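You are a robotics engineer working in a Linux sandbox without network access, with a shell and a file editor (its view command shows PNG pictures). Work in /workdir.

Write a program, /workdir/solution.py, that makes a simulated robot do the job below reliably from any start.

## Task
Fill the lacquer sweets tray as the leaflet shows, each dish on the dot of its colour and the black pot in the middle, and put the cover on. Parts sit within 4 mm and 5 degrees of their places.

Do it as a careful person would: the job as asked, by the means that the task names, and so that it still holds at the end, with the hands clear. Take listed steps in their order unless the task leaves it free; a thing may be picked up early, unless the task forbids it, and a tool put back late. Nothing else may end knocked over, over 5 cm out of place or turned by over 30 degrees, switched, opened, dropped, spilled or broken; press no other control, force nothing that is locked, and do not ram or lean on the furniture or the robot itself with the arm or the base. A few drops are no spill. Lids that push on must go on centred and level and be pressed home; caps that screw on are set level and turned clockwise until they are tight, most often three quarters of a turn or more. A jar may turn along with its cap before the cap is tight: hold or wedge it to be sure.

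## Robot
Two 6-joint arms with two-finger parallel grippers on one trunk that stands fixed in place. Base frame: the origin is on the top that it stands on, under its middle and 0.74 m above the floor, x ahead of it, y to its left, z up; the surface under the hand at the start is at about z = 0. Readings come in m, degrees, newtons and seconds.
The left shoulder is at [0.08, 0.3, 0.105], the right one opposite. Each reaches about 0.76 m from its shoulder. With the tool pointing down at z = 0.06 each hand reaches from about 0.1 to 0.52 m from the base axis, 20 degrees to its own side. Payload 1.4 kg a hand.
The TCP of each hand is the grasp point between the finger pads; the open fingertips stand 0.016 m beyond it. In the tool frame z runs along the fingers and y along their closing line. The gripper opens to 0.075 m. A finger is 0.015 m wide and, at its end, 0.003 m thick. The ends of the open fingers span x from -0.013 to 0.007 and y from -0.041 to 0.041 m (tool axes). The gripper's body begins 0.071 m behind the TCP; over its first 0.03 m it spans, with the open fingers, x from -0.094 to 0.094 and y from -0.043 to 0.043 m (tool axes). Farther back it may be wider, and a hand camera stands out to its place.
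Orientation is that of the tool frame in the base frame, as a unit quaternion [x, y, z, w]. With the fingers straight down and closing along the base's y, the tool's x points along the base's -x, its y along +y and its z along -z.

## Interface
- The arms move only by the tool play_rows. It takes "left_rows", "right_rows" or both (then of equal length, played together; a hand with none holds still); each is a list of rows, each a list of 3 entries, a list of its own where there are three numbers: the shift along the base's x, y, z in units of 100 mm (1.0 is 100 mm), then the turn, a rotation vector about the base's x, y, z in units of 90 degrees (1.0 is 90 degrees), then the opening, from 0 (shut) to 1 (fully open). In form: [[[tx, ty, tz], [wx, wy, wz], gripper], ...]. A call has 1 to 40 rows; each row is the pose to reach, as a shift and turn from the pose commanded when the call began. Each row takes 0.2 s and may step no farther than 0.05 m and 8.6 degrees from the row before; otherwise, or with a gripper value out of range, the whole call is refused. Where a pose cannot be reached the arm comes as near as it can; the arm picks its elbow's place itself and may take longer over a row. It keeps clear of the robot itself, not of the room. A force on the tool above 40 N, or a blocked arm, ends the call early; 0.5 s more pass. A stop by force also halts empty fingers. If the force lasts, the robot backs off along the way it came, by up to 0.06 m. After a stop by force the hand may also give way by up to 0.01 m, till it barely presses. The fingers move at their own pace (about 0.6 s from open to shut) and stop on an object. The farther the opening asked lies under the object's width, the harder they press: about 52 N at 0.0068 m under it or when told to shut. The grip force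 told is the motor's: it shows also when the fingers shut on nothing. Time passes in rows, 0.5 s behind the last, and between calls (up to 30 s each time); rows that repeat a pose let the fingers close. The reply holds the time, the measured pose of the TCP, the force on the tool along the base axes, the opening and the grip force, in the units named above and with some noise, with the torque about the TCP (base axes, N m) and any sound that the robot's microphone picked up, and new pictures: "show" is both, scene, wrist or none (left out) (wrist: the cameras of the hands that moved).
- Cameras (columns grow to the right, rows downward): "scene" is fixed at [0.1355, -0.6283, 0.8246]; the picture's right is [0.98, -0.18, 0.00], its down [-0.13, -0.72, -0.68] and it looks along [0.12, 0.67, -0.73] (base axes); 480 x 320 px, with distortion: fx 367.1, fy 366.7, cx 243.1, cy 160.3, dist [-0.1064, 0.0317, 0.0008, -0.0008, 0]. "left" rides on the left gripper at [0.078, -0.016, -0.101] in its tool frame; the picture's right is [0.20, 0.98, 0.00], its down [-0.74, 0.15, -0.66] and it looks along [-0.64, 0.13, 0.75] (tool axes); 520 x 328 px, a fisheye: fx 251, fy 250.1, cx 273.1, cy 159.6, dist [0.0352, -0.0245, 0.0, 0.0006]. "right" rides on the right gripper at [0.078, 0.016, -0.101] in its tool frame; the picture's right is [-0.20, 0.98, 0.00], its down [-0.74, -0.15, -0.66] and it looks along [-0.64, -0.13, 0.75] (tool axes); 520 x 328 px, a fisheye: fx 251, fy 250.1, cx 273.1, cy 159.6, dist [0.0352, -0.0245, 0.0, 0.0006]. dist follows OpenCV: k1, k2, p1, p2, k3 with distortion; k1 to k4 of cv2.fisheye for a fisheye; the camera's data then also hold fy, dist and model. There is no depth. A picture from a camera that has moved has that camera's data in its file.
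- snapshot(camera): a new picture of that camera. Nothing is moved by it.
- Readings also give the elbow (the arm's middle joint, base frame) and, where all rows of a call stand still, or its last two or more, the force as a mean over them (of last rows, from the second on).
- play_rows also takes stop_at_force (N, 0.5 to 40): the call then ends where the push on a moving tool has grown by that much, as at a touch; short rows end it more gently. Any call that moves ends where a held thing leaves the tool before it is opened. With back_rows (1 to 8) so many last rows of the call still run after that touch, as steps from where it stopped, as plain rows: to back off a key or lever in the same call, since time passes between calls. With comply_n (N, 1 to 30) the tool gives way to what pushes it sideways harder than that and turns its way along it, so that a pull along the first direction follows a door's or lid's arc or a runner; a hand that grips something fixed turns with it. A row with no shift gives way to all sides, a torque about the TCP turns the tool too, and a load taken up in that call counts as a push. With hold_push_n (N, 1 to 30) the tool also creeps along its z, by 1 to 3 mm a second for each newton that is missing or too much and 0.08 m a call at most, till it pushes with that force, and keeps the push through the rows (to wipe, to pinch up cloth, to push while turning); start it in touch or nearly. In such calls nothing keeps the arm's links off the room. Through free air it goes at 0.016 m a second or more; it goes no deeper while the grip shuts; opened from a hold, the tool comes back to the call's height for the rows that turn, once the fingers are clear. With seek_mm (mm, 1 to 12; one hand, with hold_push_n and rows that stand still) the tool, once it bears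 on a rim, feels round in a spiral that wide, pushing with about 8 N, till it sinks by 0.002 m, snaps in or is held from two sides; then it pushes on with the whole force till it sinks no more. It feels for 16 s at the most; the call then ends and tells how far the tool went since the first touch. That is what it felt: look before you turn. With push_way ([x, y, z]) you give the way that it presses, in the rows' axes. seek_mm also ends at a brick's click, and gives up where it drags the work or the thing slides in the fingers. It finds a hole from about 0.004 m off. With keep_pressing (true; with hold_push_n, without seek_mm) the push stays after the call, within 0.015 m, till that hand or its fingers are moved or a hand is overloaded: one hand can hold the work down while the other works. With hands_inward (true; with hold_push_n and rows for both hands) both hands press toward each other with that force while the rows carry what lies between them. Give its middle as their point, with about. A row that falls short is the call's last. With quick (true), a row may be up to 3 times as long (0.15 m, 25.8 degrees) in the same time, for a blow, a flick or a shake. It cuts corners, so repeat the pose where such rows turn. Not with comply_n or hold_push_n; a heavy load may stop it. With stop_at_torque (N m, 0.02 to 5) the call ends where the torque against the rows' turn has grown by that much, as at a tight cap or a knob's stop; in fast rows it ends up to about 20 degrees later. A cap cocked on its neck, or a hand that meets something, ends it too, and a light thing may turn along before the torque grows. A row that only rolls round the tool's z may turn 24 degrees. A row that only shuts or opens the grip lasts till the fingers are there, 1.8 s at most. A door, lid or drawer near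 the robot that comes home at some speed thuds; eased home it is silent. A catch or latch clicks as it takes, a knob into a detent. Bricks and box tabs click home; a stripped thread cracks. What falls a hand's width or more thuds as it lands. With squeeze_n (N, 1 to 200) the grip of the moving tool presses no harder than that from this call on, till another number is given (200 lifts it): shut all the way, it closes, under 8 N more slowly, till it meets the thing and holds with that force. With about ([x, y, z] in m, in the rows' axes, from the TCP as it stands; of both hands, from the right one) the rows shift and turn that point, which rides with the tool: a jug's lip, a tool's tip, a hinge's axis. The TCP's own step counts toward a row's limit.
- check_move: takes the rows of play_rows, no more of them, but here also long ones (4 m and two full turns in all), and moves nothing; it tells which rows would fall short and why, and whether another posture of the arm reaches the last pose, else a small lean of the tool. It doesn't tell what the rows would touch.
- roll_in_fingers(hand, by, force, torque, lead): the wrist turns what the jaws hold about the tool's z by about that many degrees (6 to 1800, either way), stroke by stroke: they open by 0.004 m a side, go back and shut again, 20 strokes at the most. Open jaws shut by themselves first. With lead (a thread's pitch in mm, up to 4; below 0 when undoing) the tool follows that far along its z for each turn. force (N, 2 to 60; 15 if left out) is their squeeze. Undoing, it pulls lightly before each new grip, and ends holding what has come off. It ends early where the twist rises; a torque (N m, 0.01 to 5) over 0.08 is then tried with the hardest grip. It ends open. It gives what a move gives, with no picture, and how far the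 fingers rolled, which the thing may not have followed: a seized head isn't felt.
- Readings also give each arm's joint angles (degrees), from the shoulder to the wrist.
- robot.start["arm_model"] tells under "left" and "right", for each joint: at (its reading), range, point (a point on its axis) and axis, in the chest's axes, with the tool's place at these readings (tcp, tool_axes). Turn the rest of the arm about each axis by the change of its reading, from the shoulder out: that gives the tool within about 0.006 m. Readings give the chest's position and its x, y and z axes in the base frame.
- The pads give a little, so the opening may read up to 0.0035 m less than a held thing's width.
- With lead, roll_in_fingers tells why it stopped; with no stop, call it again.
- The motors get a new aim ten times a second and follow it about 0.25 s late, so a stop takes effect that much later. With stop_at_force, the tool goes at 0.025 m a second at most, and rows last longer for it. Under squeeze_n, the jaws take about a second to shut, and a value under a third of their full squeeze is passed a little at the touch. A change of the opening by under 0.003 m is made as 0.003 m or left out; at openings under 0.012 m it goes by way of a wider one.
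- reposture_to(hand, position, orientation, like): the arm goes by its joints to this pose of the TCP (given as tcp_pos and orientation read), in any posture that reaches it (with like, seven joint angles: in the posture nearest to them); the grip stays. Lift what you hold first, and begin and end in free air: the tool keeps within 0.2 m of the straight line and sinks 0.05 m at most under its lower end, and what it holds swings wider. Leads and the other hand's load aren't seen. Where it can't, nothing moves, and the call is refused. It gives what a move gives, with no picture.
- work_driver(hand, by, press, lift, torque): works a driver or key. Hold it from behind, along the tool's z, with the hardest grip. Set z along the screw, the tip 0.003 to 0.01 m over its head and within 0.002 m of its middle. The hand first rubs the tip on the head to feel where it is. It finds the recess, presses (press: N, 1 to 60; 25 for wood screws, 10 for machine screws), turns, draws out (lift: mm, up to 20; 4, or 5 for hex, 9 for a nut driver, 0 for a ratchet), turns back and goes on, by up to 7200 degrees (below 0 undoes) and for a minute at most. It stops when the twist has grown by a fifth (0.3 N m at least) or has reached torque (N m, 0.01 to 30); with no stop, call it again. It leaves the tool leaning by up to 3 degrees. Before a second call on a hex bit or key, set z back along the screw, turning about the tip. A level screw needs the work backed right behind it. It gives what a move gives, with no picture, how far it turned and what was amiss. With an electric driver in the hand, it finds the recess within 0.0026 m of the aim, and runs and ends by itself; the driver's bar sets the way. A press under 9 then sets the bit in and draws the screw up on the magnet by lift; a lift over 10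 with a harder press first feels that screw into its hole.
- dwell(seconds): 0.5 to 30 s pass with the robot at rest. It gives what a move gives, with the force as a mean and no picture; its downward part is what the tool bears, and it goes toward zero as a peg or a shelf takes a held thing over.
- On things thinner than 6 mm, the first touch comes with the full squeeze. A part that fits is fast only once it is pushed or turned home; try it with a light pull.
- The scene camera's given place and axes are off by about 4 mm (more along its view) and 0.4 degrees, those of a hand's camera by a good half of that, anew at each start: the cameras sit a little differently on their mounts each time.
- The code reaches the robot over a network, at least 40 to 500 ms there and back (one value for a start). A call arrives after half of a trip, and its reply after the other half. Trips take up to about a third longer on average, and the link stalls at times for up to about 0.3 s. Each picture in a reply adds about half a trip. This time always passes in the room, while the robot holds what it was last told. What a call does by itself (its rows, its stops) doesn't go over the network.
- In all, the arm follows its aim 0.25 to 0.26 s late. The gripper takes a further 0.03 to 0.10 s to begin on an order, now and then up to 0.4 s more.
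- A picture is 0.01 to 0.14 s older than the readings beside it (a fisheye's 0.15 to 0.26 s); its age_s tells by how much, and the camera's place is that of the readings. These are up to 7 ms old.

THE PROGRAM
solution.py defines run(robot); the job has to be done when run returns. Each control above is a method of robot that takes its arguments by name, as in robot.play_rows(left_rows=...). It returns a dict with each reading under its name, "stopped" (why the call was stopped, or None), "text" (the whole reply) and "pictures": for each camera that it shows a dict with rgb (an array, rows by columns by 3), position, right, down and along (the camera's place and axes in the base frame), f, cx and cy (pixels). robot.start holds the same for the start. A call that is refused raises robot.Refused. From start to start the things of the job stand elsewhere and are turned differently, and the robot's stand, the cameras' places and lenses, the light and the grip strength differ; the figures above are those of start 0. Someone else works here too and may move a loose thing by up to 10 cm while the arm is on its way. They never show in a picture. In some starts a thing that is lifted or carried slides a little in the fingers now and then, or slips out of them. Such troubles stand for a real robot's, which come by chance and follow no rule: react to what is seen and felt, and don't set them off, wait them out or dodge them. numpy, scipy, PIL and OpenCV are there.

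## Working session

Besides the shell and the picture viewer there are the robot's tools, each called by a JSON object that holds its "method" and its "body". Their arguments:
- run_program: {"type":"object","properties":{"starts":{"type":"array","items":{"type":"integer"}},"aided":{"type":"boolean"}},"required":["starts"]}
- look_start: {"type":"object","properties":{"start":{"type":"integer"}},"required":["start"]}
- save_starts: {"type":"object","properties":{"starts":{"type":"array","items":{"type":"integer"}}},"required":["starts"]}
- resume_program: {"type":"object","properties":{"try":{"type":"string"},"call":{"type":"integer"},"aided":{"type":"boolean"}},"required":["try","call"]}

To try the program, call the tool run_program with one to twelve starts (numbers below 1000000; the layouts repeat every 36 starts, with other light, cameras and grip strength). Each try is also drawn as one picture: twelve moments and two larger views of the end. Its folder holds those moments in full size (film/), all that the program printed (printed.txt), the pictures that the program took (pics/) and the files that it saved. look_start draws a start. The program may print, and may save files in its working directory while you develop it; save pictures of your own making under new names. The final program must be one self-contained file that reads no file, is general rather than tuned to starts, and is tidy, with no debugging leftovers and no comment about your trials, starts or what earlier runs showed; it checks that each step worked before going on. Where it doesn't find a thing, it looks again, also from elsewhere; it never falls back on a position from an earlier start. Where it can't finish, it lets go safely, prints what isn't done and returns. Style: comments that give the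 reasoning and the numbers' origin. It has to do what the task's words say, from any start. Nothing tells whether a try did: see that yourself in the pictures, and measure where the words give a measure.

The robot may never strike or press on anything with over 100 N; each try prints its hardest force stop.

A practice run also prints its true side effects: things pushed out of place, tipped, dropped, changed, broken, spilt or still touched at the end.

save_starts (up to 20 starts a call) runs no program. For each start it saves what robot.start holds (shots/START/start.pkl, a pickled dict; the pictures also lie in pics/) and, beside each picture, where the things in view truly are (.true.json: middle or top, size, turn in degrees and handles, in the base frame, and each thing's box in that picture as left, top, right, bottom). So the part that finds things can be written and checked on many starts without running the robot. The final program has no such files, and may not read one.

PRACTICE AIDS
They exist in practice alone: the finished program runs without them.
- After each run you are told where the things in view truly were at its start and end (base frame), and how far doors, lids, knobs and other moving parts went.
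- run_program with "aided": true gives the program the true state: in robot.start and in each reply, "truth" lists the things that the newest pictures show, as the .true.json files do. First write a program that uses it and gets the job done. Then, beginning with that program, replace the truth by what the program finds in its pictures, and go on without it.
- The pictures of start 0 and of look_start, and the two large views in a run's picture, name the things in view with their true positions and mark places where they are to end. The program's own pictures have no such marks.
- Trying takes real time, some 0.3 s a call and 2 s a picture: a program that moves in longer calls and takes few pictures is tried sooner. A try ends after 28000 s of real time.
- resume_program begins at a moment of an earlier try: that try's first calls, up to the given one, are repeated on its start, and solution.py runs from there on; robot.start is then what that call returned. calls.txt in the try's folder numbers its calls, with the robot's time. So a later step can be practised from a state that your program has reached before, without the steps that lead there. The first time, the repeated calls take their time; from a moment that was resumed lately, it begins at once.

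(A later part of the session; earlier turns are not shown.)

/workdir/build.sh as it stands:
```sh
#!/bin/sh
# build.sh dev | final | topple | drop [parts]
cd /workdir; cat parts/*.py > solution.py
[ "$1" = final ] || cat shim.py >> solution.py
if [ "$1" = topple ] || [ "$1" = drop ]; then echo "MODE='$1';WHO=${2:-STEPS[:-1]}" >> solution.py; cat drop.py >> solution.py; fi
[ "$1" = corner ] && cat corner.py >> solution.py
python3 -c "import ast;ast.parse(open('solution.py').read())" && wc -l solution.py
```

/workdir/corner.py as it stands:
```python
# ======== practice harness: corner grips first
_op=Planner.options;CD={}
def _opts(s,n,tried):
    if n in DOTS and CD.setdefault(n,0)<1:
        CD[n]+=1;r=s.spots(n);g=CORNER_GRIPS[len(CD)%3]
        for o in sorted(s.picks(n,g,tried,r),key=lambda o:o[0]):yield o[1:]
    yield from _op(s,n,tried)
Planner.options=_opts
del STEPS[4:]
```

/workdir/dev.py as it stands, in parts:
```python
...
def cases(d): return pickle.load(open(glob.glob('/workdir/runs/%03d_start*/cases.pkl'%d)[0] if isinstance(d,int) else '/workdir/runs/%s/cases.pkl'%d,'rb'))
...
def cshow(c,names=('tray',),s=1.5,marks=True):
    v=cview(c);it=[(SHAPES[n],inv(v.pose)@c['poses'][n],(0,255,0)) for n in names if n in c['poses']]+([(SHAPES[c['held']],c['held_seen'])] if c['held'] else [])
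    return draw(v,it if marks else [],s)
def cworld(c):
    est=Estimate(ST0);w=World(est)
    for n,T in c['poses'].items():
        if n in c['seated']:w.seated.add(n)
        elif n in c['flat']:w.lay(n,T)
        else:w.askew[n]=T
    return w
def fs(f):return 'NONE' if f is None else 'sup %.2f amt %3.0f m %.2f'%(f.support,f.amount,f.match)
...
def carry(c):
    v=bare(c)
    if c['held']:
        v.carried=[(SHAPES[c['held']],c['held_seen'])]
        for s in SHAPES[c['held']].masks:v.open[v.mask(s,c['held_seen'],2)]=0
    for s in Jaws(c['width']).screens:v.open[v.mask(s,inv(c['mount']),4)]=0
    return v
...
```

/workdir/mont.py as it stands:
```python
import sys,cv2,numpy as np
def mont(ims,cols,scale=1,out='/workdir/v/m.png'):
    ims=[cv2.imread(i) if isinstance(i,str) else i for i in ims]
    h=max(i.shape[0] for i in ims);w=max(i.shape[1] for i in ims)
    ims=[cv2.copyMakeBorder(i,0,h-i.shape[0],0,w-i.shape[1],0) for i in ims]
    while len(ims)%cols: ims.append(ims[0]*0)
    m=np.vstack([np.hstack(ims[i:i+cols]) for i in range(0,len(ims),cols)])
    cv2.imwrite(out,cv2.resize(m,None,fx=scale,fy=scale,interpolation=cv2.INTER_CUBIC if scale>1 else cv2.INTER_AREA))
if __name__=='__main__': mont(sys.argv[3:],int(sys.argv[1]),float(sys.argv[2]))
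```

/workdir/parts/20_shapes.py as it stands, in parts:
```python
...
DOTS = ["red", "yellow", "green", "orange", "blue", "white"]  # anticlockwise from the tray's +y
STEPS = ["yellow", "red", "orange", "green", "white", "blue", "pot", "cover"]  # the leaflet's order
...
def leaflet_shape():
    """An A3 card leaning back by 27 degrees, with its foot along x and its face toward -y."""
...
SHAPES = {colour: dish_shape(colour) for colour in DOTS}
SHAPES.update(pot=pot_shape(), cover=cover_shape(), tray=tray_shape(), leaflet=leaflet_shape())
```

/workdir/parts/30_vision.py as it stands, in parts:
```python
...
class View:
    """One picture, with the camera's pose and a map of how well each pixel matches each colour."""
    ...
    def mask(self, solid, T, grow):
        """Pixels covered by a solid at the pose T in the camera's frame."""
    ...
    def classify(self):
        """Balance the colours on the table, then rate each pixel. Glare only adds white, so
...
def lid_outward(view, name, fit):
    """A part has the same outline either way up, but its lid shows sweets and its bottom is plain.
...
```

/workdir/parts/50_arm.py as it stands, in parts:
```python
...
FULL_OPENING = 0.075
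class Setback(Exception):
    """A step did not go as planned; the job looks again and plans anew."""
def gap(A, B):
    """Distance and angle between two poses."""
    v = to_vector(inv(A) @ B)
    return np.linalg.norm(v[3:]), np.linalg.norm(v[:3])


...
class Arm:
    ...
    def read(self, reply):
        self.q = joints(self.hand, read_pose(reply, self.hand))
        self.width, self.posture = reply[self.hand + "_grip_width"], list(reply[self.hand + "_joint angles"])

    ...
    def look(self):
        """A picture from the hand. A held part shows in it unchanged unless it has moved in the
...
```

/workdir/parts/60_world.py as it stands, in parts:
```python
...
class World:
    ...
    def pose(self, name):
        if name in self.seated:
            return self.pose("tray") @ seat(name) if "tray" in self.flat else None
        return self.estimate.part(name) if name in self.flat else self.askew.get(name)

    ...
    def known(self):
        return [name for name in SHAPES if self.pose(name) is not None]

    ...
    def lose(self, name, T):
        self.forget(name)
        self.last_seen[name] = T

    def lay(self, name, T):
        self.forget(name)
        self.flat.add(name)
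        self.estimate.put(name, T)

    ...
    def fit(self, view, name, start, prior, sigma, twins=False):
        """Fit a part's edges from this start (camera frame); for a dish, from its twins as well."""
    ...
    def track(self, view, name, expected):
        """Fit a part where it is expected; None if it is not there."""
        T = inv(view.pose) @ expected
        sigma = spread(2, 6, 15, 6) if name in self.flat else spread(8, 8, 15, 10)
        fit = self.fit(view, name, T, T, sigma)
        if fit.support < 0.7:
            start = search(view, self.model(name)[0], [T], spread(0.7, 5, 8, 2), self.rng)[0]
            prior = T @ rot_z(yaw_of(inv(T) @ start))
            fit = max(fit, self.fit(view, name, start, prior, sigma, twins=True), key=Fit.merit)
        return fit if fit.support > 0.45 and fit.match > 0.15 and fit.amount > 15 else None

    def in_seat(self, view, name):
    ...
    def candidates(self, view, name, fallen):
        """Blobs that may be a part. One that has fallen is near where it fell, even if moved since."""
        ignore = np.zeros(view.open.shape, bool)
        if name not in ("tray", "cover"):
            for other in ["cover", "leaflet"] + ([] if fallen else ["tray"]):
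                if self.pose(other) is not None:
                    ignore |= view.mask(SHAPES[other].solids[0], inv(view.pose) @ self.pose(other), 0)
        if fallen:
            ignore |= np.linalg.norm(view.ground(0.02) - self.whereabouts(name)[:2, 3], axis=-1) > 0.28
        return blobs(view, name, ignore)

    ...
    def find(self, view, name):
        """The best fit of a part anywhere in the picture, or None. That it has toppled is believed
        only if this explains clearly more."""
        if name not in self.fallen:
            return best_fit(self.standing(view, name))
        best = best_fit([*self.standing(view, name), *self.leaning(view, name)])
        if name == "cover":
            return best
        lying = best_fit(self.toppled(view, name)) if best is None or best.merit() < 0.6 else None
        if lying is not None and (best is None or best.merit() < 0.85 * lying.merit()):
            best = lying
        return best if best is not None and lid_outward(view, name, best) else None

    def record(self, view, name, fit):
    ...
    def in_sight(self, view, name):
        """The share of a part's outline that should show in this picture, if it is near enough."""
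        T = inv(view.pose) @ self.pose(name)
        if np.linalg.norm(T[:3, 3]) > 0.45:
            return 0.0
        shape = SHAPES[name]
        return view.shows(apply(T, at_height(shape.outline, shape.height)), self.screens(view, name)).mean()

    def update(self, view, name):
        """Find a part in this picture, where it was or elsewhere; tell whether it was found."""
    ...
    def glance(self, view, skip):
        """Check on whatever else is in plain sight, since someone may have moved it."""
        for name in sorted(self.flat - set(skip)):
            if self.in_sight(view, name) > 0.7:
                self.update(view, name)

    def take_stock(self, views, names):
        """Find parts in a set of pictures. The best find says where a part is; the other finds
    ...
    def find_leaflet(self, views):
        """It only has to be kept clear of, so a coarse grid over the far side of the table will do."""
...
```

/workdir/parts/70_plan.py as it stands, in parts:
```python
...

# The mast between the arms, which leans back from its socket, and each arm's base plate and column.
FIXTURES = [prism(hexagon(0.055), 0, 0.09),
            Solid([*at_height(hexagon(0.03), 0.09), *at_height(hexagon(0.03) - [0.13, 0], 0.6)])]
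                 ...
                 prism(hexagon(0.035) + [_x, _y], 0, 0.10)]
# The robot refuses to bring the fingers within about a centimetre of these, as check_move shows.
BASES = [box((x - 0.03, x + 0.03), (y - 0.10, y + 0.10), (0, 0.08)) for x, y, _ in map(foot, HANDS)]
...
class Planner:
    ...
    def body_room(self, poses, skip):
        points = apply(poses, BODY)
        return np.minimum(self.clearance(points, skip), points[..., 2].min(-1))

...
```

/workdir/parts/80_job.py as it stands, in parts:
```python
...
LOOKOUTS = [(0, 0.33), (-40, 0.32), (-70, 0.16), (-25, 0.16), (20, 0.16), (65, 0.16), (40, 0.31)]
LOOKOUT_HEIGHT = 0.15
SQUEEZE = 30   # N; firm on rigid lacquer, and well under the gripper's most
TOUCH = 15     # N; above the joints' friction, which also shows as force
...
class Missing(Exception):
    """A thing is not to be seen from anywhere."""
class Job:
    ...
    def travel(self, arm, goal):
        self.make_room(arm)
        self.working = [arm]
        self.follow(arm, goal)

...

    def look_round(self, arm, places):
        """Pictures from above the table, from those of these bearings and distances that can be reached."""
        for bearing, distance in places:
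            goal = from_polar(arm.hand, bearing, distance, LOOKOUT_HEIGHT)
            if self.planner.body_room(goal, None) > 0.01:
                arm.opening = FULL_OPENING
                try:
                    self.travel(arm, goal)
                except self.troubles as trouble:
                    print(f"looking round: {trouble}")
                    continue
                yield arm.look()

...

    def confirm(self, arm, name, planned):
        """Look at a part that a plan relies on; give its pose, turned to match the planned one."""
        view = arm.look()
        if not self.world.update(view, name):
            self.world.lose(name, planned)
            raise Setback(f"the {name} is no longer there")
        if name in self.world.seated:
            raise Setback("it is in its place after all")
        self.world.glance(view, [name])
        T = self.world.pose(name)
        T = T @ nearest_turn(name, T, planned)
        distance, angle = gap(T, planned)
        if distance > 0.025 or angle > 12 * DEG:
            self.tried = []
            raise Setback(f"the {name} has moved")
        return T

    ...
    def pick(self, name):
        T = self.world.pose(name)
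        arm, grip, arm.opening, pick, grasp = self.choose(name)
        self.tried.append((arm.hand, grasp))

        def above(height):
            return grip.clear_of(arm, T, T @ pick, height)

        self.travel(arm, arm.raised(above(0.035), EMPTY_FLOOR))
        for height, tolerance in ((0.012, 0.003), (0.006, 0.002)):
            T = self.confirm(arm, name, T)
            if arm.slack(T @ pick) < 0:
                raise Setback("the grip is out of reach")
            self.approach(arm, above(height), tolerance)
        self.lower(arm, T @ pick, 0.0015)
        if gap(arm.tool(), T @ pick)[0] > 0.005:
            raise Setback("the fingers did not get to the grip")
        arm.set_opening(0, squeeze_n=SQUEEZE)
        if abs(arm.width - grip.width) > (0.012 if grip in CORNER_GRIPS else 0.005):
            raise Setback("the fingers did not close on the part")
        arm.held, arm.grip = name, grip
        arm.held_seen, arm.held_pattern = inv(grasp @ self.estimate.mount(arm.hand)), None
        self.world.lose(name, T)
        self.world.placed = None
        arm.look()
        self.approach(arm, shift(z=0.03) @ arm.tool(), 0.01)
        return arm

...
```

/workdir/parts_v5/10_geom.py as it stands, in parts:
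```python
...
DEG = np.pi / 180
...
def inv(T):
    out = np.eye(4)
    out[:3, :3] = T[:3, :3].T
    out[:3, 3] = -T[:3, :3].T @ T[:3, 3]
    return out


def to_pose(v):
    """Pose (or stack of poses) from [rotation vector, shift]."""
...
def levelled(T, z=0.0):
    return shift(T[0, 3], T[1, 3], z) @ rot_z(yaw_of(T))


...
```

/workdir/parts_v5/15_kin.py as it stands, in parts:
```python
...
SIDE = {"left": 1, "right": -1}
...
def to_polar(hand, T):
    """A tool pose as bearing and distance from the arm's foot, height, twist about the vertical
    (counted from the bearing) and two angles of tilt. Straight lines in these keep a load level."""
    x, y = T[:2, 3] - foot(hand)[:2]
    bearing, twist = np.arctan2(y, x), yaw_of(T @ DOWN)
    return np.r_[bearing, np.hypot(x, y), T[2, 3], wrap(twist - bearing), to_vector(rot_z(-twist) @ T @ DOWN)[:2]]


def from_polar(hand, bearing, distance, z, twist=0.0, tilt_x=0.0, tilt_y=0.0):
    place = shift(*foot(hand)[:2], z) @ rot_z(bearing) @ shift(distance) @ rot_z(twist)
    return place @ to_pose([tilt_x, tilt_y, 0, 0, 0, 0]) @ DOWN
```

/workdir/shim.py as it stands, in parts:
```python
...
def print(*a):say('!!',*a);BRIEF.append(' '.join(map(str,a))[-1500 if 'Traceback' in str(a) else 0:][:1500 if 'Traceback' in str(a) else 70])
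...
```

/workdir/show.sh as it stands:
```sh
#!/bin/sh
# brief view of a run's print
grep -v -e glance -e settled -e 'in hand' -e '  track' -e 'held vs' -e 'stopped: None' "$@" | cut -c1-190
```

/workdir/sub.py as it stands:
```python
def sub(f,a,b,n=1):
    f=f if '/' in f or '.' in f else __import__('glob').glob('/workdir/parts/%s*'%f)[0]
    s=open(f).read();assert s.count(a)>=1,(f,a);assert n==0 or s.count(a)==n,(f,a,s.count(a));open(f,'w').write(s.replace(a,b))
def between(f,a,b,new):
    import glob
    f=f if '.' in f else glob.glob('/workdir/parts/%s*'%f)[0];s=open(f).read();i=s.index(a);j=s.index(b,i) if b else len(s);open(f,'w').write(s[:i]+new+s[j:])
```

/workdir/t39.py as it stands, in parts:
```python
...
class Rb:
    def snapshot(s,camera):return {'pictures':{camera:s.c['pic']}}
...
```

View /tmp/m.png

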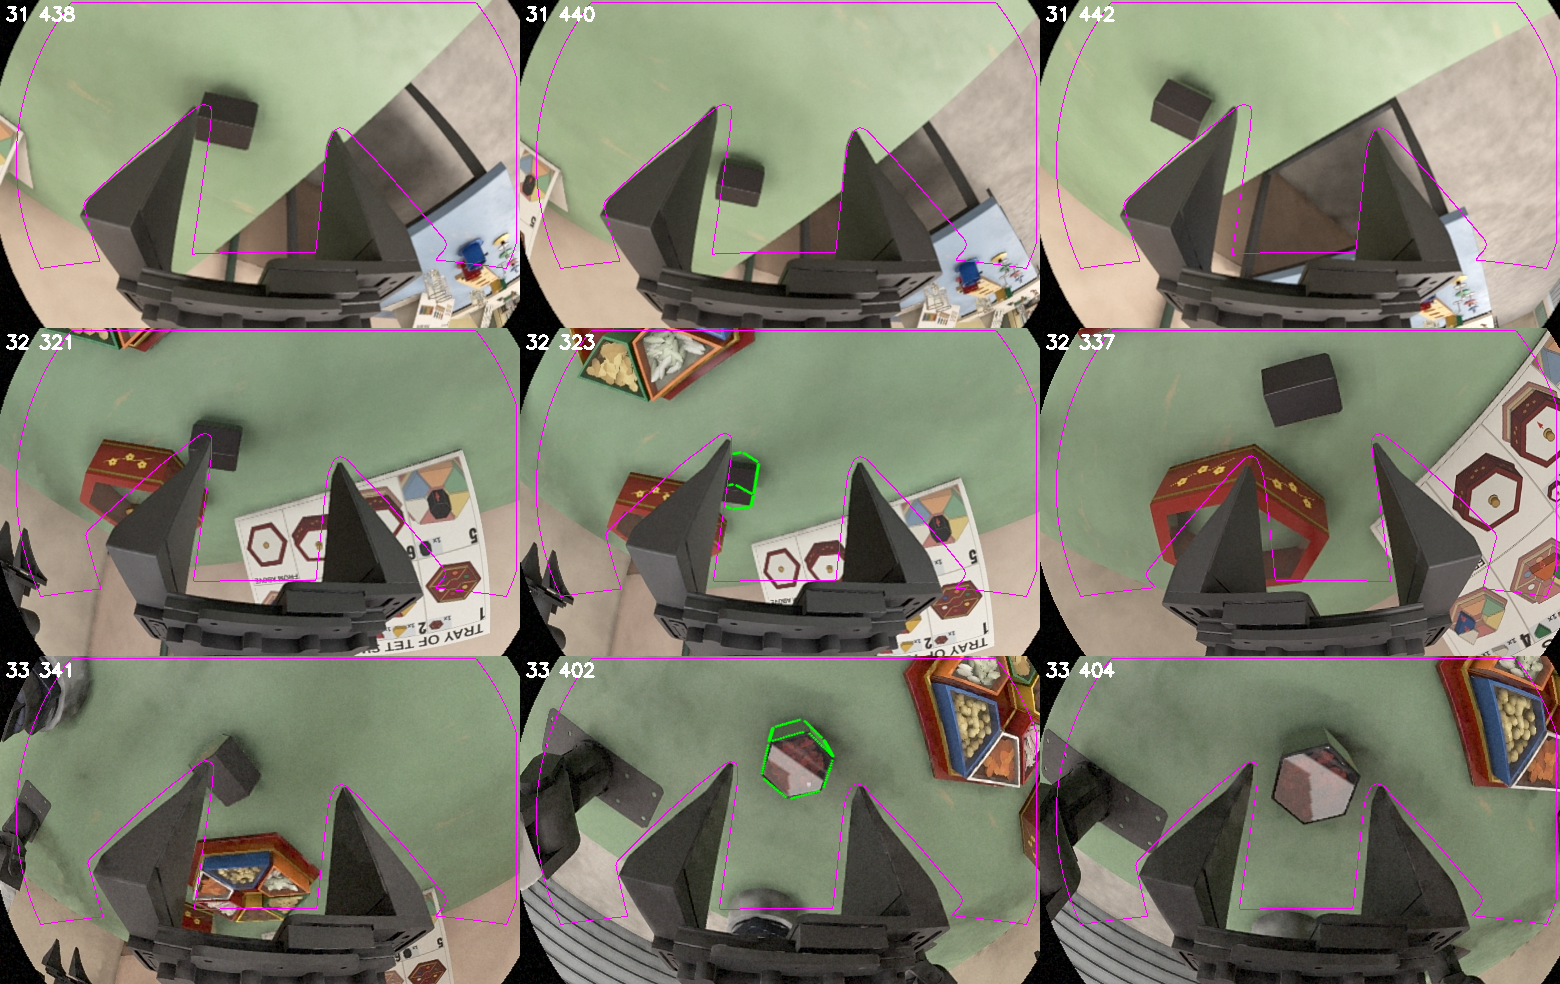

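```bash
cd /workdir && cat > e6.py <<'EOF'
from sub import *
import re
s=open('parts/70_plan.py').read();i=s.index('# The mast between');j=s.index('# The robot refuses to bring');blk=s[i:j]
open('parts/70_plan.py','w').write(s[:i]+s[j:].replace('within about a centimetre of these','within about a centimetre of its bases'))
sub('20','''leaflet=leaflet_shape())
''','''leaflet=leaflet_shape())

'''+blk)
sub('60','''        ignore = np.zeros(view.open.shape, bool)
''','''        ignore = np.any([view.mask(solid, inv(view.pose), 4) for solid in FIXTURES], axis=0)
''')
sub('60','''        return best if best is not None and lid_outward(view, name, best) else None
''','''        if best is None or lid_outward(view, name, best):
            return best
        self.last_seen[name] = view.pose @ best.pose  # it needs a look from another side
        return None
''')
sub('60','''        """Fit a part where it is expected; None if it is not there."""
''','''        """Fit a part where it is expected; None if it is not there. Where glare has taken its
        colours, clear edges are enough."""
''')
sub('60','''        return fit if fit.support > 0.45 and fit.match > 0.15 and fit.amount > 15 else None
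''','''        return fit if fit.amount > 15 and (fit.support > 0.45 and fit.match > 0.15 or fit.support > 0.7) else None
''')
between('80','    def look_round(','    def confirm(','''    def look_from(self, arm, bearing, distance, twist=0.0):
        """A picture from above the table; None if the hand cannot get there."""
        goal = from_polar(arm.hand, bearing, distance, LOOKOUT_HEIGHT, twist)
        if self.planner.body_room(goal, None) < 0.01:
            return None
        arm.opening = FULL_OPENING
        try:
            self.travel(arm, goal)
        except self.troubles as trouble:
            print(f"looking round: {trouble}")
            return None
        return arm.look()

    def survey(self, turn):
        """Look over the whole table for what is missing, with the bearings turned by so many degrees."""
        views = [self.look_from(arm, SIDE[arm.hand] * (bearing + turn) * DEG, distance)
                 for arm in self.arms if arm.held is None for bearing, distance in LOOKOUTS]
        views = [*filter(None, views), View(self.robot.snapshot(camera="scene")["pictures"]["scene"]).classify()]
        present = {*self.world.known(), *self.world.seated, *(arm.held for arm in self.arms)}
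        self.world.take_stock(views, [name for name in ("tray", "cover") if name not in present])
        if "leaflet" not in present:
            self.world.find_leaflet(views)
        self.world.take_stock(views, [name for name in STEPS[:-1] if name not in present])

    def look_near(self, name):
        """Look round where a part was last, with an empty hand, till it is found."""
        arm = min((arm for arm in self.arms if arm.held is None),
                  key=lambda arm: to_polar(arm.hand, self.world.last_seen[name])[1] + 0.1 * (arm not in self.working))
        for twist, short in CLOSE_LOOKS:
            bearing, distance = to_polar(arm.hand, self.world.last_seen[name])[:2]
            ahead, aside = distance - short * np.cos(twist * DEG), -short * np.sin(twist * DEG)
            view = self.look_from(arm, bearing + aside / max(ahead, 0.2), np.clip(ahead, 0.15, 0.42), twist * DEG)
            if view is not None:
                self.world.glance(view, [])
                if self.world.update(view, name):
                    return

    def locate(self, name):
        """Look for a missing part: round where it was last and then everywhere, three times over."""
        for turn in (0, 17, -12):
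            if self.world.pose(name) is None and name in self.world.last_seen:
                self.look_near(name)
            if self.world.pose(name) is None:
                self.survey(turn)
        if self.world.pose(name) is None:
            raise Missing(f"the {name} is nowhere to be seen")

''')
sub('80','''LOOKOUT_HEIGHT = 0.15
''','''# Looks at one place: the hand's twist (degrees), and how far short of the place it stays. The camera
# looks ahead, and sees past the fingertips what lies from 5 cm ahead of them to 5 cm behind.
CLOSE_LOOKS = [(0, 0.03), (0, 0.15), (70, 0.05), (-70, 0.05), (0, -0.05), (35, 0.12), (-35, 0.12)]
LOOKOUT_HEIGHT = 0.15
''')
sub('80','''            raise Setback("the fingers did not close on the part")
''','''            self.world.lose(name, T)
            raise Setback("the fingers did not close on the part")
''')
sub('drop.py','SV[1]=2','SV[1]=1')
EOF
python3 e6.py && ./build.sh dev && cat > t68.py <<'EOF'
exec(open('dev.py').read())
# track on truly empty places: how high does the support get?
import collections
R=collections.defaultdict(list);rng=np.random.default_rng(0)
for d in ('025_start31','025_start33','019_start4','019_start9'):
  for i,c in list(cases(d).items())[::3]:
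    if c['held'] or len(c['flat'])<3:continue
    v=carry(c)
    for n in c['flat']-{'tray'}:
        w=cworld(c)
        if w.in_sight(v,n)>.7:
            f=w.track(v,n,w.pose(n));R['true '+(n if n in('pot','cover') else 'dish')].append((f.support,f.match) if f else (0,0))
    for n in ('pot',str(rng.choice(DOTS)),'cover'):
        w=cworld(c)
        if n not in c['flat']:continue
        T0=w.pose(n);m=[m for m in c['poses'] if m!=n and m!='leaflet' and w.in_sight(v,m)>.5]
        if not m:continue
        T=levelled(c['poses'][rng.choice(m)])@to_pose([0,0,rng.uniform(0,6),*rng.normal(size=2)*.03,0])
        if gap(T,T0)[0]<.1:continue
        w.lay(n,T);f=w.track(v,n,T);R['false '+(n if n in('pot','cover') else 'dish')].append((f.support,f.match) if f else (0,0))
for k,a in sorted(R.items()):
    a=np.array(a);print(k,len(a),'accepted',(a[:,0]>0).sum(),'by edges only',((a[:,0]>0)&(a[:,1]<=.15)).sum(),a[a[:,0]>0][:6].tolist() if 'false' in k else '')
C=cases('025_start33');c=C[404];w=cworld(C[402]);print(fs(w.track(carry(c),'pot',w.pose('pot'))))
EOF
python3 t68.py
```

```text
2015 solution.py
false cover 49 accepted 0 by edges only 0 []
false dish 24 accepted 3 by edges only 0 [[0.5628946874906778, 0.4046539377316362], [0.7444648380927334, 0.23754408695822762], [0.4826104483491744, 0.2787333431640415]]
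false pot 46 accepted 1 by edges only 0 [[0.6272690794132383, 0.4382776752795041]]
true dish 44 accepted 44 by edges only 0 
true pot 10 accepted 10 by edges only 0 
sup 0.79 amt  63 m 0.04
```

```bash
cd /workdir && ./build.sh drop "['red','green','blue','pot','cover']"
```

```text
2054 solution.py
```

{"method": "run_program", "body": {"starts": [12,32,33,4,22], "aided": true}}

```text
start 12: the program ran to its end; ended at 604 s after 400 calls; force stops 0; side effects: none; picture: runs/026_start12/film.png
truly, at the start (base frame, m): lacquer sweets tray middle [0.338, 0.013, 0.012], turned -87.0 degrees; red sweets dish middle [0.575, 0.245, 0.018], turned -18.0 degrees; yellow sweets dish middle [0.151, 0.045, 0.018], turned 2.0 degrees; green sweets dish middle [0.33, 0.279, 0.018], turned -45.0 degrees; orange sweets dish middle [0.518, 0.115, 0.018], turned 118.0 degrees; blue sweets dish middle [0.188, -0.234, 0.018], turned 104.0 degrees; white sweets dish middle [0.187, 0.432, 0.018], turned -12.0 degrees; melon seed pot middle [0.469, 0.236, 0.028], turned -112.0 degrees; lacquer cover middle [0.416, -0.298, 0.045], turned -82.0 degrees; leaflet middle [0.732, -0.091, 0.133], turned -86.0 degrees
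truly, at the end (base frame, m): lacquer sweets tray middle [0.338, 0.013, 0.012], turned -87.0 degrees; red sweets dish middle [0.396, 0.018, 0.026], turned -87.0 degrees; yellow sweets dish middle [0.364, 0.065, 0.026], turned -26.0 degrees; green sweets dish middle [0.307, 0.062, 0.026], turned 34.0 degrees; orange sweets dish middle [0.281, 0.011, 0.026], turned 93.0 degrees; blue sweets dish middle [0.312, -0.038, 0.026], turned 152.0 degrees; white sweets dish middle [0.371, -0.035, 0.026], turned -147.0 degrees; melon seed pot middle [0.339, 0.014, 0.036], turned 153.0 degrees; lacquer cover middle [0.339, 0.014, 0.053], turned 33.0 degrees
blue: dropped on purpose
## blue ok 0
pot: dropped on purpose
## pot ok 0
cover: dropped on purpose
## cover ok 0
The tray is filled and covered.
cpu 65 real 904

start 32: the program ran to its end; ended at 847 s after 455 calls; force stops 0; side effects: none; picture: runs/026_start32/film.png
truly, at the start (base frame, m): lacquer sweets tray middle [0.2, -0.02, 0.012], turned 90.0 degrees; red sweets dish middle [0.492, 0.017, 0.018], turned -96.0 degrees; yellow sweets dish middle [0.234, -0.212, 0.018], turned -39.0 degrees; green sweets dish middle [0.523, 0.237, 0.018], turned 1.0 degrees; orange sweets dish middle [0.243, 0.247, 0.018], turned 84.0 degrees; blue sweets dish middle [0.212, -0.388, 0.018], turned -33.0 degrees; white sweets dish middle [0.38, 0.251, 0.018], turned 38.0 degrees; melon seed pot middle [0.379, 0.119, 0.028], turned -52.0 degrees; lacquer cover middle [0.461, -0.279, 0.045], turned 106.0 degrees; leaflet middle [0.715, 0.006, 0.133], turned -87.0 degrees
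truly, at the end (base frame, m): lacquer sweets tray middle [0.199, -0.02, 0.012], turned 90.0 degrees; red sweets dish middle [0.14, -0.019, 0.026], turned 90.0 degrees; yellow sweets dish middle [0.169, -0.07, 0.026], turned 150.0 degrees; green sweets dish middle [0.229, -0.07, 0.026], turned -150.0 degrees; orange sweets dish middle [0.258, -0.018, 0.026], turned -90.0 degrees; blue sweets dish middle [0.228, 0.031, 0.026], turned -30.0 degrees; white sweets dish middle [0.168, 0.03, 0.026], turned 30.0 degrees; melon seed pot middle [0.198, -0.019, 0.036], turned 150.0 degrees; lacquer cover middle [0.198, -0.019, 0.053], turned 30.0 degrees
## blue ok 0
pot: the pot has moved
pot: dropped on purpose
## pot ok 0
cover: dropped on purpose
## cover ok 0
The tray is filled and covered.
cpu 65 real 1185

start 33: the program ran to its end; ended at 933 s after 551 calls; force stops 0; side effects: mt orange is still touched; picture: runs/026_start33/film.png
truly, at the start (base frame, m): lacquer sweets tray middle [0.41, -0.008, 0.012], turned -174.0 degrees; red sweets dish middle [0.165, 0.195, 0.018], turned 54.0 degrees; yellow sweets dish middle [0.204, -0.195, 0.018], turned 3.0 degrees; green sweets dish middle [0.445, 0.245, 0.018], turned -11.0 degrees; orange sweets dish middle [0.295, 0.202, 0.018], turned -94.0 degrees; blue sweets dish middle [0.259, -0.422, 0.018], turned -151.0 degrees; white sweets dish middle [0.169, -0.01, 0.018], turned -41.0 degrees; melon seed pot middle [0.481, 0.354, 0.028], turned 7.0 degrees; lacquer cover middle [0.46, -0.271, 0.045], turned -99.0 degrees; leaflet middle [0.743, 0.066, 0.133], turned -97.0 degrees
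truly, at the end (base frame, m): lacquer sweets tray middle [0.41, -0.009, 0.012], turned -174.0 degrees; red sweets dish middle [0.389, 0.047, 0.033], turned -129.0 degrees; yellow sweets dish middle [0.462, -0.032, 0.026], turned -114.0 degrees; green sweets dish middle [0.445, 0.245, 0.018], turned -11.0 degrees; orange sweets dish middle [0.273, 0.099, 0.198], turned -44.0 degrees; blue sweets dish middle [0.259, -0.422, 0.018], turned -151.0 degrees; white sweets dish middle [0.169, -0.01, 0.018], turned -41.0 degrees; melon seed pot middle [0.481, 0.354, 0.028], turned 7.0 degrees; lacquer cover middle [0.46, -0.271, 0.045], turned -99.0 degrees
withdrawing: no free place to set the part down
withdrawing: no free place to set the part down
withdrawing: no free place to set the part down
withdrawing: no free place to set the part down
withdrawing: no free place to set the part down
withdrawing: no free place to set the part down
Not in place: red, orange, green, white, blue, pot, cover
cpu 97 real 1379

start 4: the program ran to its end; ended at 764 s after 419 calls; force stops 0; side effects: none; picture: runs/026_start4/film.png
truly, at the start (base frame, m): lacquer sweets tray middle [0.37, 0.087, 0.012], turned -91.0 degrees; red sweets dish middle [0.185, 0.009, 0.018], turned -30.0 degrees; yellow sweets dish middle [0.13, -0.115, 0.018], turned 24.0 degrees; green sweets dish middle [0.368, 0.502, 0.018], turned 44.0 degrees; orange sweets dish middle [0.377, 0.279, 0.018], turned 88.0 degrees; blue sweets dish middle [0.251, -0.212, 0.018], turned -59.0 degrees; white sweets dish middle [0.205, 0.45, 0.018], turned 87.0 degrees; melon seed pot middle [0.495, 0.329, 0.028], turned 70.0 degrees; lacquer cover middle [0.462, -0.213, 0.045], turned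 -100.0 degrees; leaflet middle [0.738, 0.15, 0.133], turned -81.0 degrees
truly, at the end (base frame, m): lacquer sweets tray middle [0.37, 0.087, 0.012], turned -91.0 degrees; red sweets dish middle [0.429, 0.087, 0.026], turned -91.0 degrees; yellow sweets dish middle [0.4, 0.137, 0.026], turned -31.0 degrees; green sweets dish middle [0.342, 0.137, 0.026], turned 29.0 degrees; orange sweets dish middle [0.312, 0.089, 0.026], turned 89.0 degrees; blue sweets dish middle [0.339, 0.037, 0.026], turned 149.0 degrees; white sweets dish middle [0.4, 0.036, 0.026], turned -151.0 degrees; melon seed pot middle [0.37, 0.087, 0.036], turned 29.0 degrees; lacquer cover middle [0.37, 0.087, 0.053], turned -31.0 degrees
blue: dropped on purpose
## blue ok 0
pot: dropped on purpose
## pot ok 0
cover: dropped on purpose
## cover ok 0
The tray is filled and covered.
cpu 69 real 1082

start 22: the program ran to its end; ended at 1120 s after 583 calls; force stops 0; side effects: none; picture: runs/026_start22/film.png
truly, at the start (base frame, m): lacquer sweets tray middle [0.296, -0.024, 0.012], turned 179.0 degrees; red sweets dish middle [0.29, 0.224, 0.018], turned -48.0 degrees; yellow sweets dish middle [0.25, -0.26, 0.018], turned -43.0 degrees; green sweets dish middle [0.402, 0.378, 0.018], turned 100.0 degrees; orange sweets dish middle [0.439, 0.229, 0.018], turned 164.0 degrees; blue sweets dish middle [0.284, -0.386, 0.018], turned -36.0 degrees; white sweets dish middle [0.084, 0.11, 0.018], turned -78.0 degrees; melon seed pot middle [0.271, 0.348, 0.028], turned 139.0 degrees; lacquer cover middle [0.462, -0.299, 0.045], turned -94.0 degrees; leaflet middle [0.684, 0.075, 0.133], turned -82.0 degrees
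truly, at the end (base frame, m): lacquer sweets tray middle [0.296, -0.024, 0.012], turned 179.0 degrees; red sweets dish middle [0.294, -0.081, 0.026], turned 179.0 degrees; yellow sweets dish middle [0.346, -0.055, 0.026], turned -121.0 degrees; green sweets dish middle [0.346, 0.003, 0.026], turned -61.0 degrees; orange sweets dish middle [0.296, 0.034, 0.026], turned -1.0 degrees; blue sweets dish middle [0.246, 0.006, 0.026], turned 59.0 degrees; white sweets dish middle [0.244, -0.052, 0.026], turned 119.0 degrees; melon seed pot middle [0.471, 0.188, 0.025], turned -15.0 degrees; lacquer cover middle [0.296, -0.023, 0.053], turned 119.0 degrees
pot: the pot has moved
pot: the pot has moved
pot: the pot is no longer there
## pot FAILED 90
cover: dropped on purpose
## cover ok 0
Not in place: pot
cpu 107 real 1490
```

```bash
cd /workdir; f() { ./show.sh runs/026_start$1/diag.txt | sed -n "/forced drop $2/,/## $2 [oF]/p" | grep -v -e 'flat fit' -e 'stopped in row' | cut -c1-175 | head -${3:-30}; }; echo == 33; f 33 red 45; ./show.sh runs/026_start33/diag.txt | sed -n '/## red F/,$p' | cut -c1-175 | head -16; echo == 22; f 22 pot 70
```

```text
== 33
119   224 ## forced drop red
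119   224 !! red: dropped on purpose
121   226    find red True NONE 
123   229    find red True NONE 
125   233    find red True NONE 
127   238    find red True NONE 
129   243    find green False NONE 
129   243    find red True NONE 
131   246    find red True NONE 
133   250    find red True NONE 
164   296 survey red[399.4  70.9] yellow[462.9 -33.1] green[445.7 247.3] orange[294.1 204.4] blue[257.2 -427.0] white[165.9 -10.6] pot[483.8 358.9] cover[456.9 -273.2] tray[40
164   296 ## located red tilt 110 [394.6  87.1  38.6] TRUE 4 [369.0  40.0  35.0]
166   306 == pick red left tilt 0 lean 0 open 75  dev [  0.0] at [399.4  70.9  44.7] ptilt 110 q [-24.2  11.5 104.1  43.3   7.5 -44.2]
168   310    find red True sup 0.76 amt  35 match 0.46 [ -9.9 110.3  91.5][424.2 -142.3  76.6]
168   310 !! red: the red has moved
170   316 == pick red right tilt 45 lean 0 open 75  dev [  0.0] at [424.2 -142.3  76.6] ptilt 94 q [ 25.0  35.0  60.0  75.9  15.5  45.2]
172   321    find red True NONE 
172   321 !! red: the red is no longer there
174   324    find red True sup 0.57 amt  46 match 0.47 [ 40.3 -80.6   4.8][352.3  -4.0  19.8]
174   324 ## located red tilt 90 [336.7 -12.9  19.8] TRUE 4 [369.0  40.0  35.0]
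175   324 == pick red right tilt 0 lean 0 open 75  dev [  0.0] at [352.3  -4.0  19.8] ptilt 90 q [ 44.8  28.8  81.2  71.6   6.2 105.3]
177   330    find red True sup 0.60 amt  44 match 0.52 [-65.3   2.9   8.5][437.9  53.9  -5.8]
177   330 !! red: the red has moved
177   330 !! red: no grip reaches both the part and its place
179   336    find red True sup 0.47 amt  30 match 0.74 [ 62.6 -71.0 -126.5][454.3 -184.2  29.6]
179   336 ## located red tilt 72 [440.3 -174.4  35.1] TRUE 4 [369.0  40.0  35.0]
179   336 !! red: no grip reaches both the part and its place
181   340    find red True sup 0.52 amt  47 match 0.48 [ -3.9 -57.2 -163.2][411.5 -102.4  16.7]
181   340 ## located red tilt 39 [411.6 -91.1  30.7] TRUE 4 [369.0  40.0  35.0]
183   346 == pick red left tilt 35 lean 0 open 64 CORNER dev [  0.0] at [411.5 -102.4  16.7] ptilt 39 q [-47.7  29.0  90.3  31.4 -10.1 -91.9]
185   352 ** inspect red NOT SEATED TRUE [ 35.8 -110.2   5.5] yaw 49 tilt 4
185   352    find red True NONE 
185   352 !! red: the red is no longer there
188   364 ** inspect red NOT SEATED TRUE [ 35.8 -110.2   5.5] yaw 49 tilt 4
188   364    find red True NONE 
190   368 ** inspect red NOT SEATED TRUE [ 35.8 -110.2   5.5] yaw 49 tilt 4
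190   368    find red True NONE 
192   372 ** inspect red NOT SEATED TRUE [ 35.8 -110.2   5.5] yaw 49 tilt 4
192   372    find red True NONE 
194   378    find red True NONE 
196   382    find red True NONE 
198   385    find red True NONE 
200   389    find red True NONE 
231   436 survey red[388.5  70.4] yellow[462.8 -32.8] green[445.8 246.8] orange[294.3 203.9] blue[256.9 -426.0] white[165.9 -11.0] pot[484.1 358.4] cover[458.1 -273.3] tray[40
231   436 ## located red tilt 98 [384.1  87.6  42.9] TRUE 4 [369.0  40.0  35.0]
254   482 !! ## red FAILED 4
255   482 == pick orange left tilt 5 lean 0 open 75  dev [  0.0] at [294.4 203.9   0.0] ptilt 0 q [-27.6   0.9 123.7  53.3   4.6  66.3]
265   500 !! orange: it slipped out of the fingers
270   508    find orange True sup 0.96 amt 122 match 0.77 [ -0.3  -0.1 -94.1][297.1 202.8  -1.5]
270   508 ## located orange tilt 0 [296.9 203.0  18.0] TRUE 0 [298.0 201.0  18.0]
271   508 == pick orange left tilt 15 lean 0 open 75  dev [  0.0] at [296.9 203.0   0.0] ptilt 0 q [-21.6  -1.7 125.6  51.5  14.3  71.8]
282   526 == insert orange
287   534    play left {'stop_at_force': 15} stopped: stopped in row 3 (left hand): the fo width 55.7 F [ -4.5   4.4  -2.4] [  0.1  -0.2   0.0][ -6.9   0.1 -19.8]
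288   536    play left {'stop_at_force': 15} stopped: stopped in row 2 (left hand): the fo width 55.7 F [ -3.1   2.5  -0.5] [  0.2  -0.3  -0.2][ -7.2   0.5 -18.7]
288   536 !! orange: something was in the way
289   537 == insert orange
296   545    play left {'stop_at_force': 15} stopped: stopped in row 3 (left hand): the fo width 55.7 F [ -0.8   1.7  -1.2] [ -0.1  -0.5   0.3][ -6.7   0.4 -20.7]
297   547    play left {'stop_at_force': 15} stopped: stopped in row 3 (left hand): the fo width 55.7 F [ -2.9   3.1  -1.4] [  0.5  -1.7  -0.5][ -9.6  -1.8 -17.1]
297   547 !! orange: something was in the way
298   548 == insert orange
304   556 !! orange: something was in the way
== 22
456   869 ## forced drop pot
456   869 !! pot: dropped on purpose
458   872    find pot True sup 0.76 amt  77 match 0.89 [-14.3 -88.0  26.0][458.4 191.3  23.5]
458   872 ## located pot tilt 88 [430.6 187.8  24.4] TRUE 180 [428.0 186.0  28.0]
459   872 == pick pot left tilt 5 lean 0 open 75  dev [  0.0] at [458.4 191.3  23.5] ptilt 88 q [-10.9  25.7  90.2  65.7   1.2 -108.1]
461   880    find pot True NONE 
461   880 !! pot: the pot is no longer there
463   885    find pot True NONE 
465   889    find pot True sup 0.74 amt  77 match 0.90 [  9.6 -101.7 -26.5][459.4 178.0  26.9]
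465   889 ## located pot tilt 101 [432.6 184.1  21.7] TRUE 180 [428.0 186.0  28.0]
466   889 == pick pot left tilt 0 lean 0 open 75  dev [  0.0] at [459.4 178.0  26.9] ptilt 101 q [ -7.8  18.2 103.5  48.1   7.3 -85.0]
470   899    find pot True NONE 
470   899 !! pot: the pot is no longer there
472   904    find pot True NONE 
474   908    find pot True sup 0.77 amt  81 match 0.90 [ 17.6 -102.9 -27.0][455.7 180.2  30.6]
474   908 ## located pot tilt 103 [428.8 184.6  24.3] TRUE 180 [428.0 186.0  28.0]
475   908 == pick pot left tilt 0 lean 0 open 75  dev [  0.0] at [455.7 180.2  30.6] ptilt 103 q [-24.2  16.1 104.7  46.3  -2.1  75.5]
477   915    find pot True NONE 
477   915 !! pot: the pot is no longer there
479   919    find pot True sup 0.59 amt  51 match 0.87 [ -8.5 -89.6  38.0][459.3 187.6  19.3]
479   919 ## located pot tilt 88 [432.8 178.6  20.4] TRUE 180 [428.0 186.0  28.0]
480   919 == pick pot left tilt 5 lean 0 open 75  dev [  0.0] at [459.3 187.6  19.3] ptilt 88 q [-20.5  33.2  78.8  67.0   4.8  50.7]
482   924    find pot True NONE 
482   924 !! pot: the pot is no longer there
484   928    find pot True NONE 
486   932    find pot True sup 0.78 amt  76 match 0.88 [-27.7 -86.4  19.0][458.5 182.4  23.8]
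486   932 ## located pot tilt 90 [430.7 185.1  23.7] TRUE 180 [428.0 186.0  28.0]
487   932 == pick pot left tilt 5 lean 0 open 75  dev [  0.0] at [458.5 182.4  23.8] ptilt 90 q [-13.4  26.2  88.6  65.8  -5.1 -97.8]
489   939    find pot True sup 0.45 amt  41 match 0.75 [ 28.8 -91.5  68.5][438.1 212.4  19.2]
489   939 !! pot: the pot has moved
490   939 == pick pot left tilt 5 lean 0 open 75  dev [  0.0] at [438.1 212.4  19.2] ptilt 88 q [-17.4  34.3  77.4  67.1   1.9  11.1]
492   946 !! pot: the pot has moved
493   946 == pick pot left tilt 15 lean 0 open 75  dev [  0.0] at [461.1 199.3  10.4] ptilt 90 q [-19.3  41.4  67.8  69.2   0.1  12.5]
495   950    find pot True NONE 
495   950 !! pot: the pot is no longer there
497   953    find pot True NONE 
499   957    find pot True sup 0.79 amt  76 match 0.89 [-26.7 -86.9  19.3][458.8 183.1  23.3]
499   957 ## located pot tilt 90 [430.9 185.4  23.1] TRUE 180 [428.0 186.0  28.0]
500   957 == pick pot left tilt 0 lean 0 open 75  dev [  0.0] at [458.8 183.1  23.3] ptilt 90 q [-11.6  25.5  90.5  63.7  -0.6 -96.8]
502   964 !! pot: the pot has moved
503   964 == pick pot left tilt 0 lean 0 open 75  dev [  0.0] at [460.4 185.2  29.1] ptilt 91 q [-11.0  27.4  86.0  65.4  -2.5 -78.4]
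505   968 !! pot: the pot has moved
506   968 == pick pot left tilt 0 lean 0 open 75  dev [  0.0] at [461.3 182.8  18.7] ptilt 97 q [ -7.0  26.9  91.3  56.6   5.7 -61.4]
508   973 !! pot: the pot has moved
509   973 == pick pot left tilt 0 lean 0 open 75  dev [  0.0] at [462.3 172.3  17.1] ptilt 105 q [-15.3  14.0 111.4  34.2  -9.1 -65.8]
511   977 !! pot: the pot has moved
512   977 == pick pot left tilt 0 lean 0 open 75  dev [  0.0] at [449.5 160.6  40.8] ptilt 104 q [-19.3  10.7 109.5  40.8 -12.8 -72.9]
516   984    find pot True NONE 
516   984 !! pot: the pot is no longer there
518   989    find pot True sup 0.49 amt  52 match 0.86 [ 41.3 -91.7 -82.2][458.5 174.4  13.6]
518   989 ## located pot tilt 89 [434.1 188.1  14.0] TRUE 180 [428.0 186.0  28.0]
519   989 == pick pot left tilt 0 lean 0 open 75  dev [  0.0] at [458.5 174.4  13.6] ptilt 89 q [-16.5  29.9  85.3  68.5  11.7 103.1]
532  1015 == set down pot
541  1033 !! ## pot FAILED 90
```

```bash
cd /workdir && (python3 cases.py runs/026_start33:240 & python3 cases.py runs/026_start22:530; wait); sed -n '/^304 /,$p' runs/026_start33/diag.txt | cut -c1-210 | head -16; grep -E '^(29[89]|30[0-4]) ' runs/026_start33/diag.txt | cut -c1-150; cat > t67.py <<'EOF'
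exec(open('dev.py').read())
ims=[]
for d,n,ks in (('026_start33','red',(121,123,125,127,131,133)),('026_start22','pot',(458,461,465))):
    C=cases(d)
    for k in ks:
        im=cshow(C[k],(n,),1.0);cv2.putText(im,'%s %d'%(d[-2:],k),(5,20),0,.6,(255,255,255),2);ims.append(im)
cv2.imwrite('/tmp/m.png',np.vstack([np.hstack(ims[i:i+3]) for i in (0,3,6)]))
EOF
python3 t67.py
```

```text
runs/026_start33 89 239 240
runs/026_start22 164 523 530
304   556    play left {'stop_at_force': 15} stopped: None width 55.7 F [ -0.5   1.6  14.9] [  0.9  -4.2  -1.7][-19.5  -5.5  -4.4]
304   556 !! orange: something was in the way
305   558 == set down orange
308   563    in hand sup 0.66 amt  34 [  0.0  14.8  -0.1][ -2.5   0.1  -1.8]
309   566    play left {'stop_at_force': 15} stopped: None width 55.7 F [ -0.3  -1.0   1.7] [ -0.1   0.8  -0.2][  1.7  -1.6  -0.6]
311   569    play left {'stop_at_force': 15} stopped: None width 55.7 F [ -1.6   0.2   8.1] [  0.1  -1.2  -0.2][ -3.8  -0.4   0.3]
314   573    track orange sup 0.80 amt 116 match 0.74 [ -0.8   0.1   1.0][  3.4  -1.0  -0.5]
315   573 == pick orange left tilt 25 lean 0 open 75  dev [  0.0] at [244.5 171.4   0.0] ptilt 0 q [-27.1 -12.1 135.4  48.5  23.7  70.1]
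317   576    track orange sup 0.96 amt 111 match 0.67 [ -0.8  -1.3  -0.5][  1.4   0.6  -0.9]
317   576    glance tray sup 0.70 amt 190 match 0.52 [ -0.3  -0.5  -0.4][  1.0   0.2   0.4]
319   578    track orange sup 0.90 amt 149 match 0.88 [ -0.0  -1.1  -0.2][  0.5   0.4  -0.4]
321   582    play left {'stop_at_force': 15} stopped: None width 74.6 F [  0.6  -1.2   2.0] [  0.1   0.1  -0.2][  1.4  -0.9  -1.2]
322   583    settled [  0.1  -0.1   0.1][ -0.6   0.2   0.6] F [ -0.2   1.5   1.9]
323   586    play left {'squeeze_n': 30} stopped: None width 55.7 F [ -1.9   2.0  -0.5] 
324   586    in hand FRESH sup 0.66 amt 109 [  0.1  -0.5   0.4][  0.2   0.4  -1.1]
325   588 == insert orange
298   548 == insert orange
301   551    in hand sup 0.61 amt  94 [  0.1  11.8   0.4][ -1.7  -0.3  -1.5]
301   551    track tray sup 0.66 amt  76 match 0.34 [ -0.5   0.4   0.6][  1.7  -1.4   0.6]
301   551    glance green sup 0.66 amt 110 match 0.67 [ -0.1   1.0   3.1][  3.5  10.0  -7.1]
301   551    glance pot sup 0.95 amt  65 match 0.78 [ -0.5   0.1   0.1][ -0.7  -1.5   0.7]
301   551    held vs seat [  0.1  11.9  -0.4][ -6.6  -0.6  70.7] TRUE [ -5.1  -1.4  59.5] yaw 1 tilt 13
302   554    play left {'stop_at_force': 15} stopped: None width 55.7 F [  4.0  -1.8   3.2] [  0.1   0.2   0.0][ -0.2  -0.0   0.1]
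302   554    settled [  0.1   0.2   0.0][ -0.2  -0.0   0.1] F [  4.0  -1.8   3.2]
303   554    track tray sup 0.56 amt  69 match 0.29 [  0.1   0.2  -0.2][  1.5   1.3   1.5]
303   554    glance green sup 0.59 amt  97 match 0.69 [  0.3   0.8   3.5][  1.5   7.7  -3.8]
303   554    glance pot sup 0.81 amt  42 match 0.41 [ -0.2  -0.2  -0.1][  1.9   1.8   0.3]
303   554    held vs seat [ -0.1   0.2   0.1][  1.0   1.2  44.4] TRUE [  0.1   0.1  43.5] yaw 1 tilt 2
304   556    play left {'stop_at_force': 15} stopped: None width 55.7 F [ -0.5   1.6  14.9] [  0.9  -4.2  -1.7][-19.5  -5.5  -4.4]
304   556 !! orange: something was in the way
```

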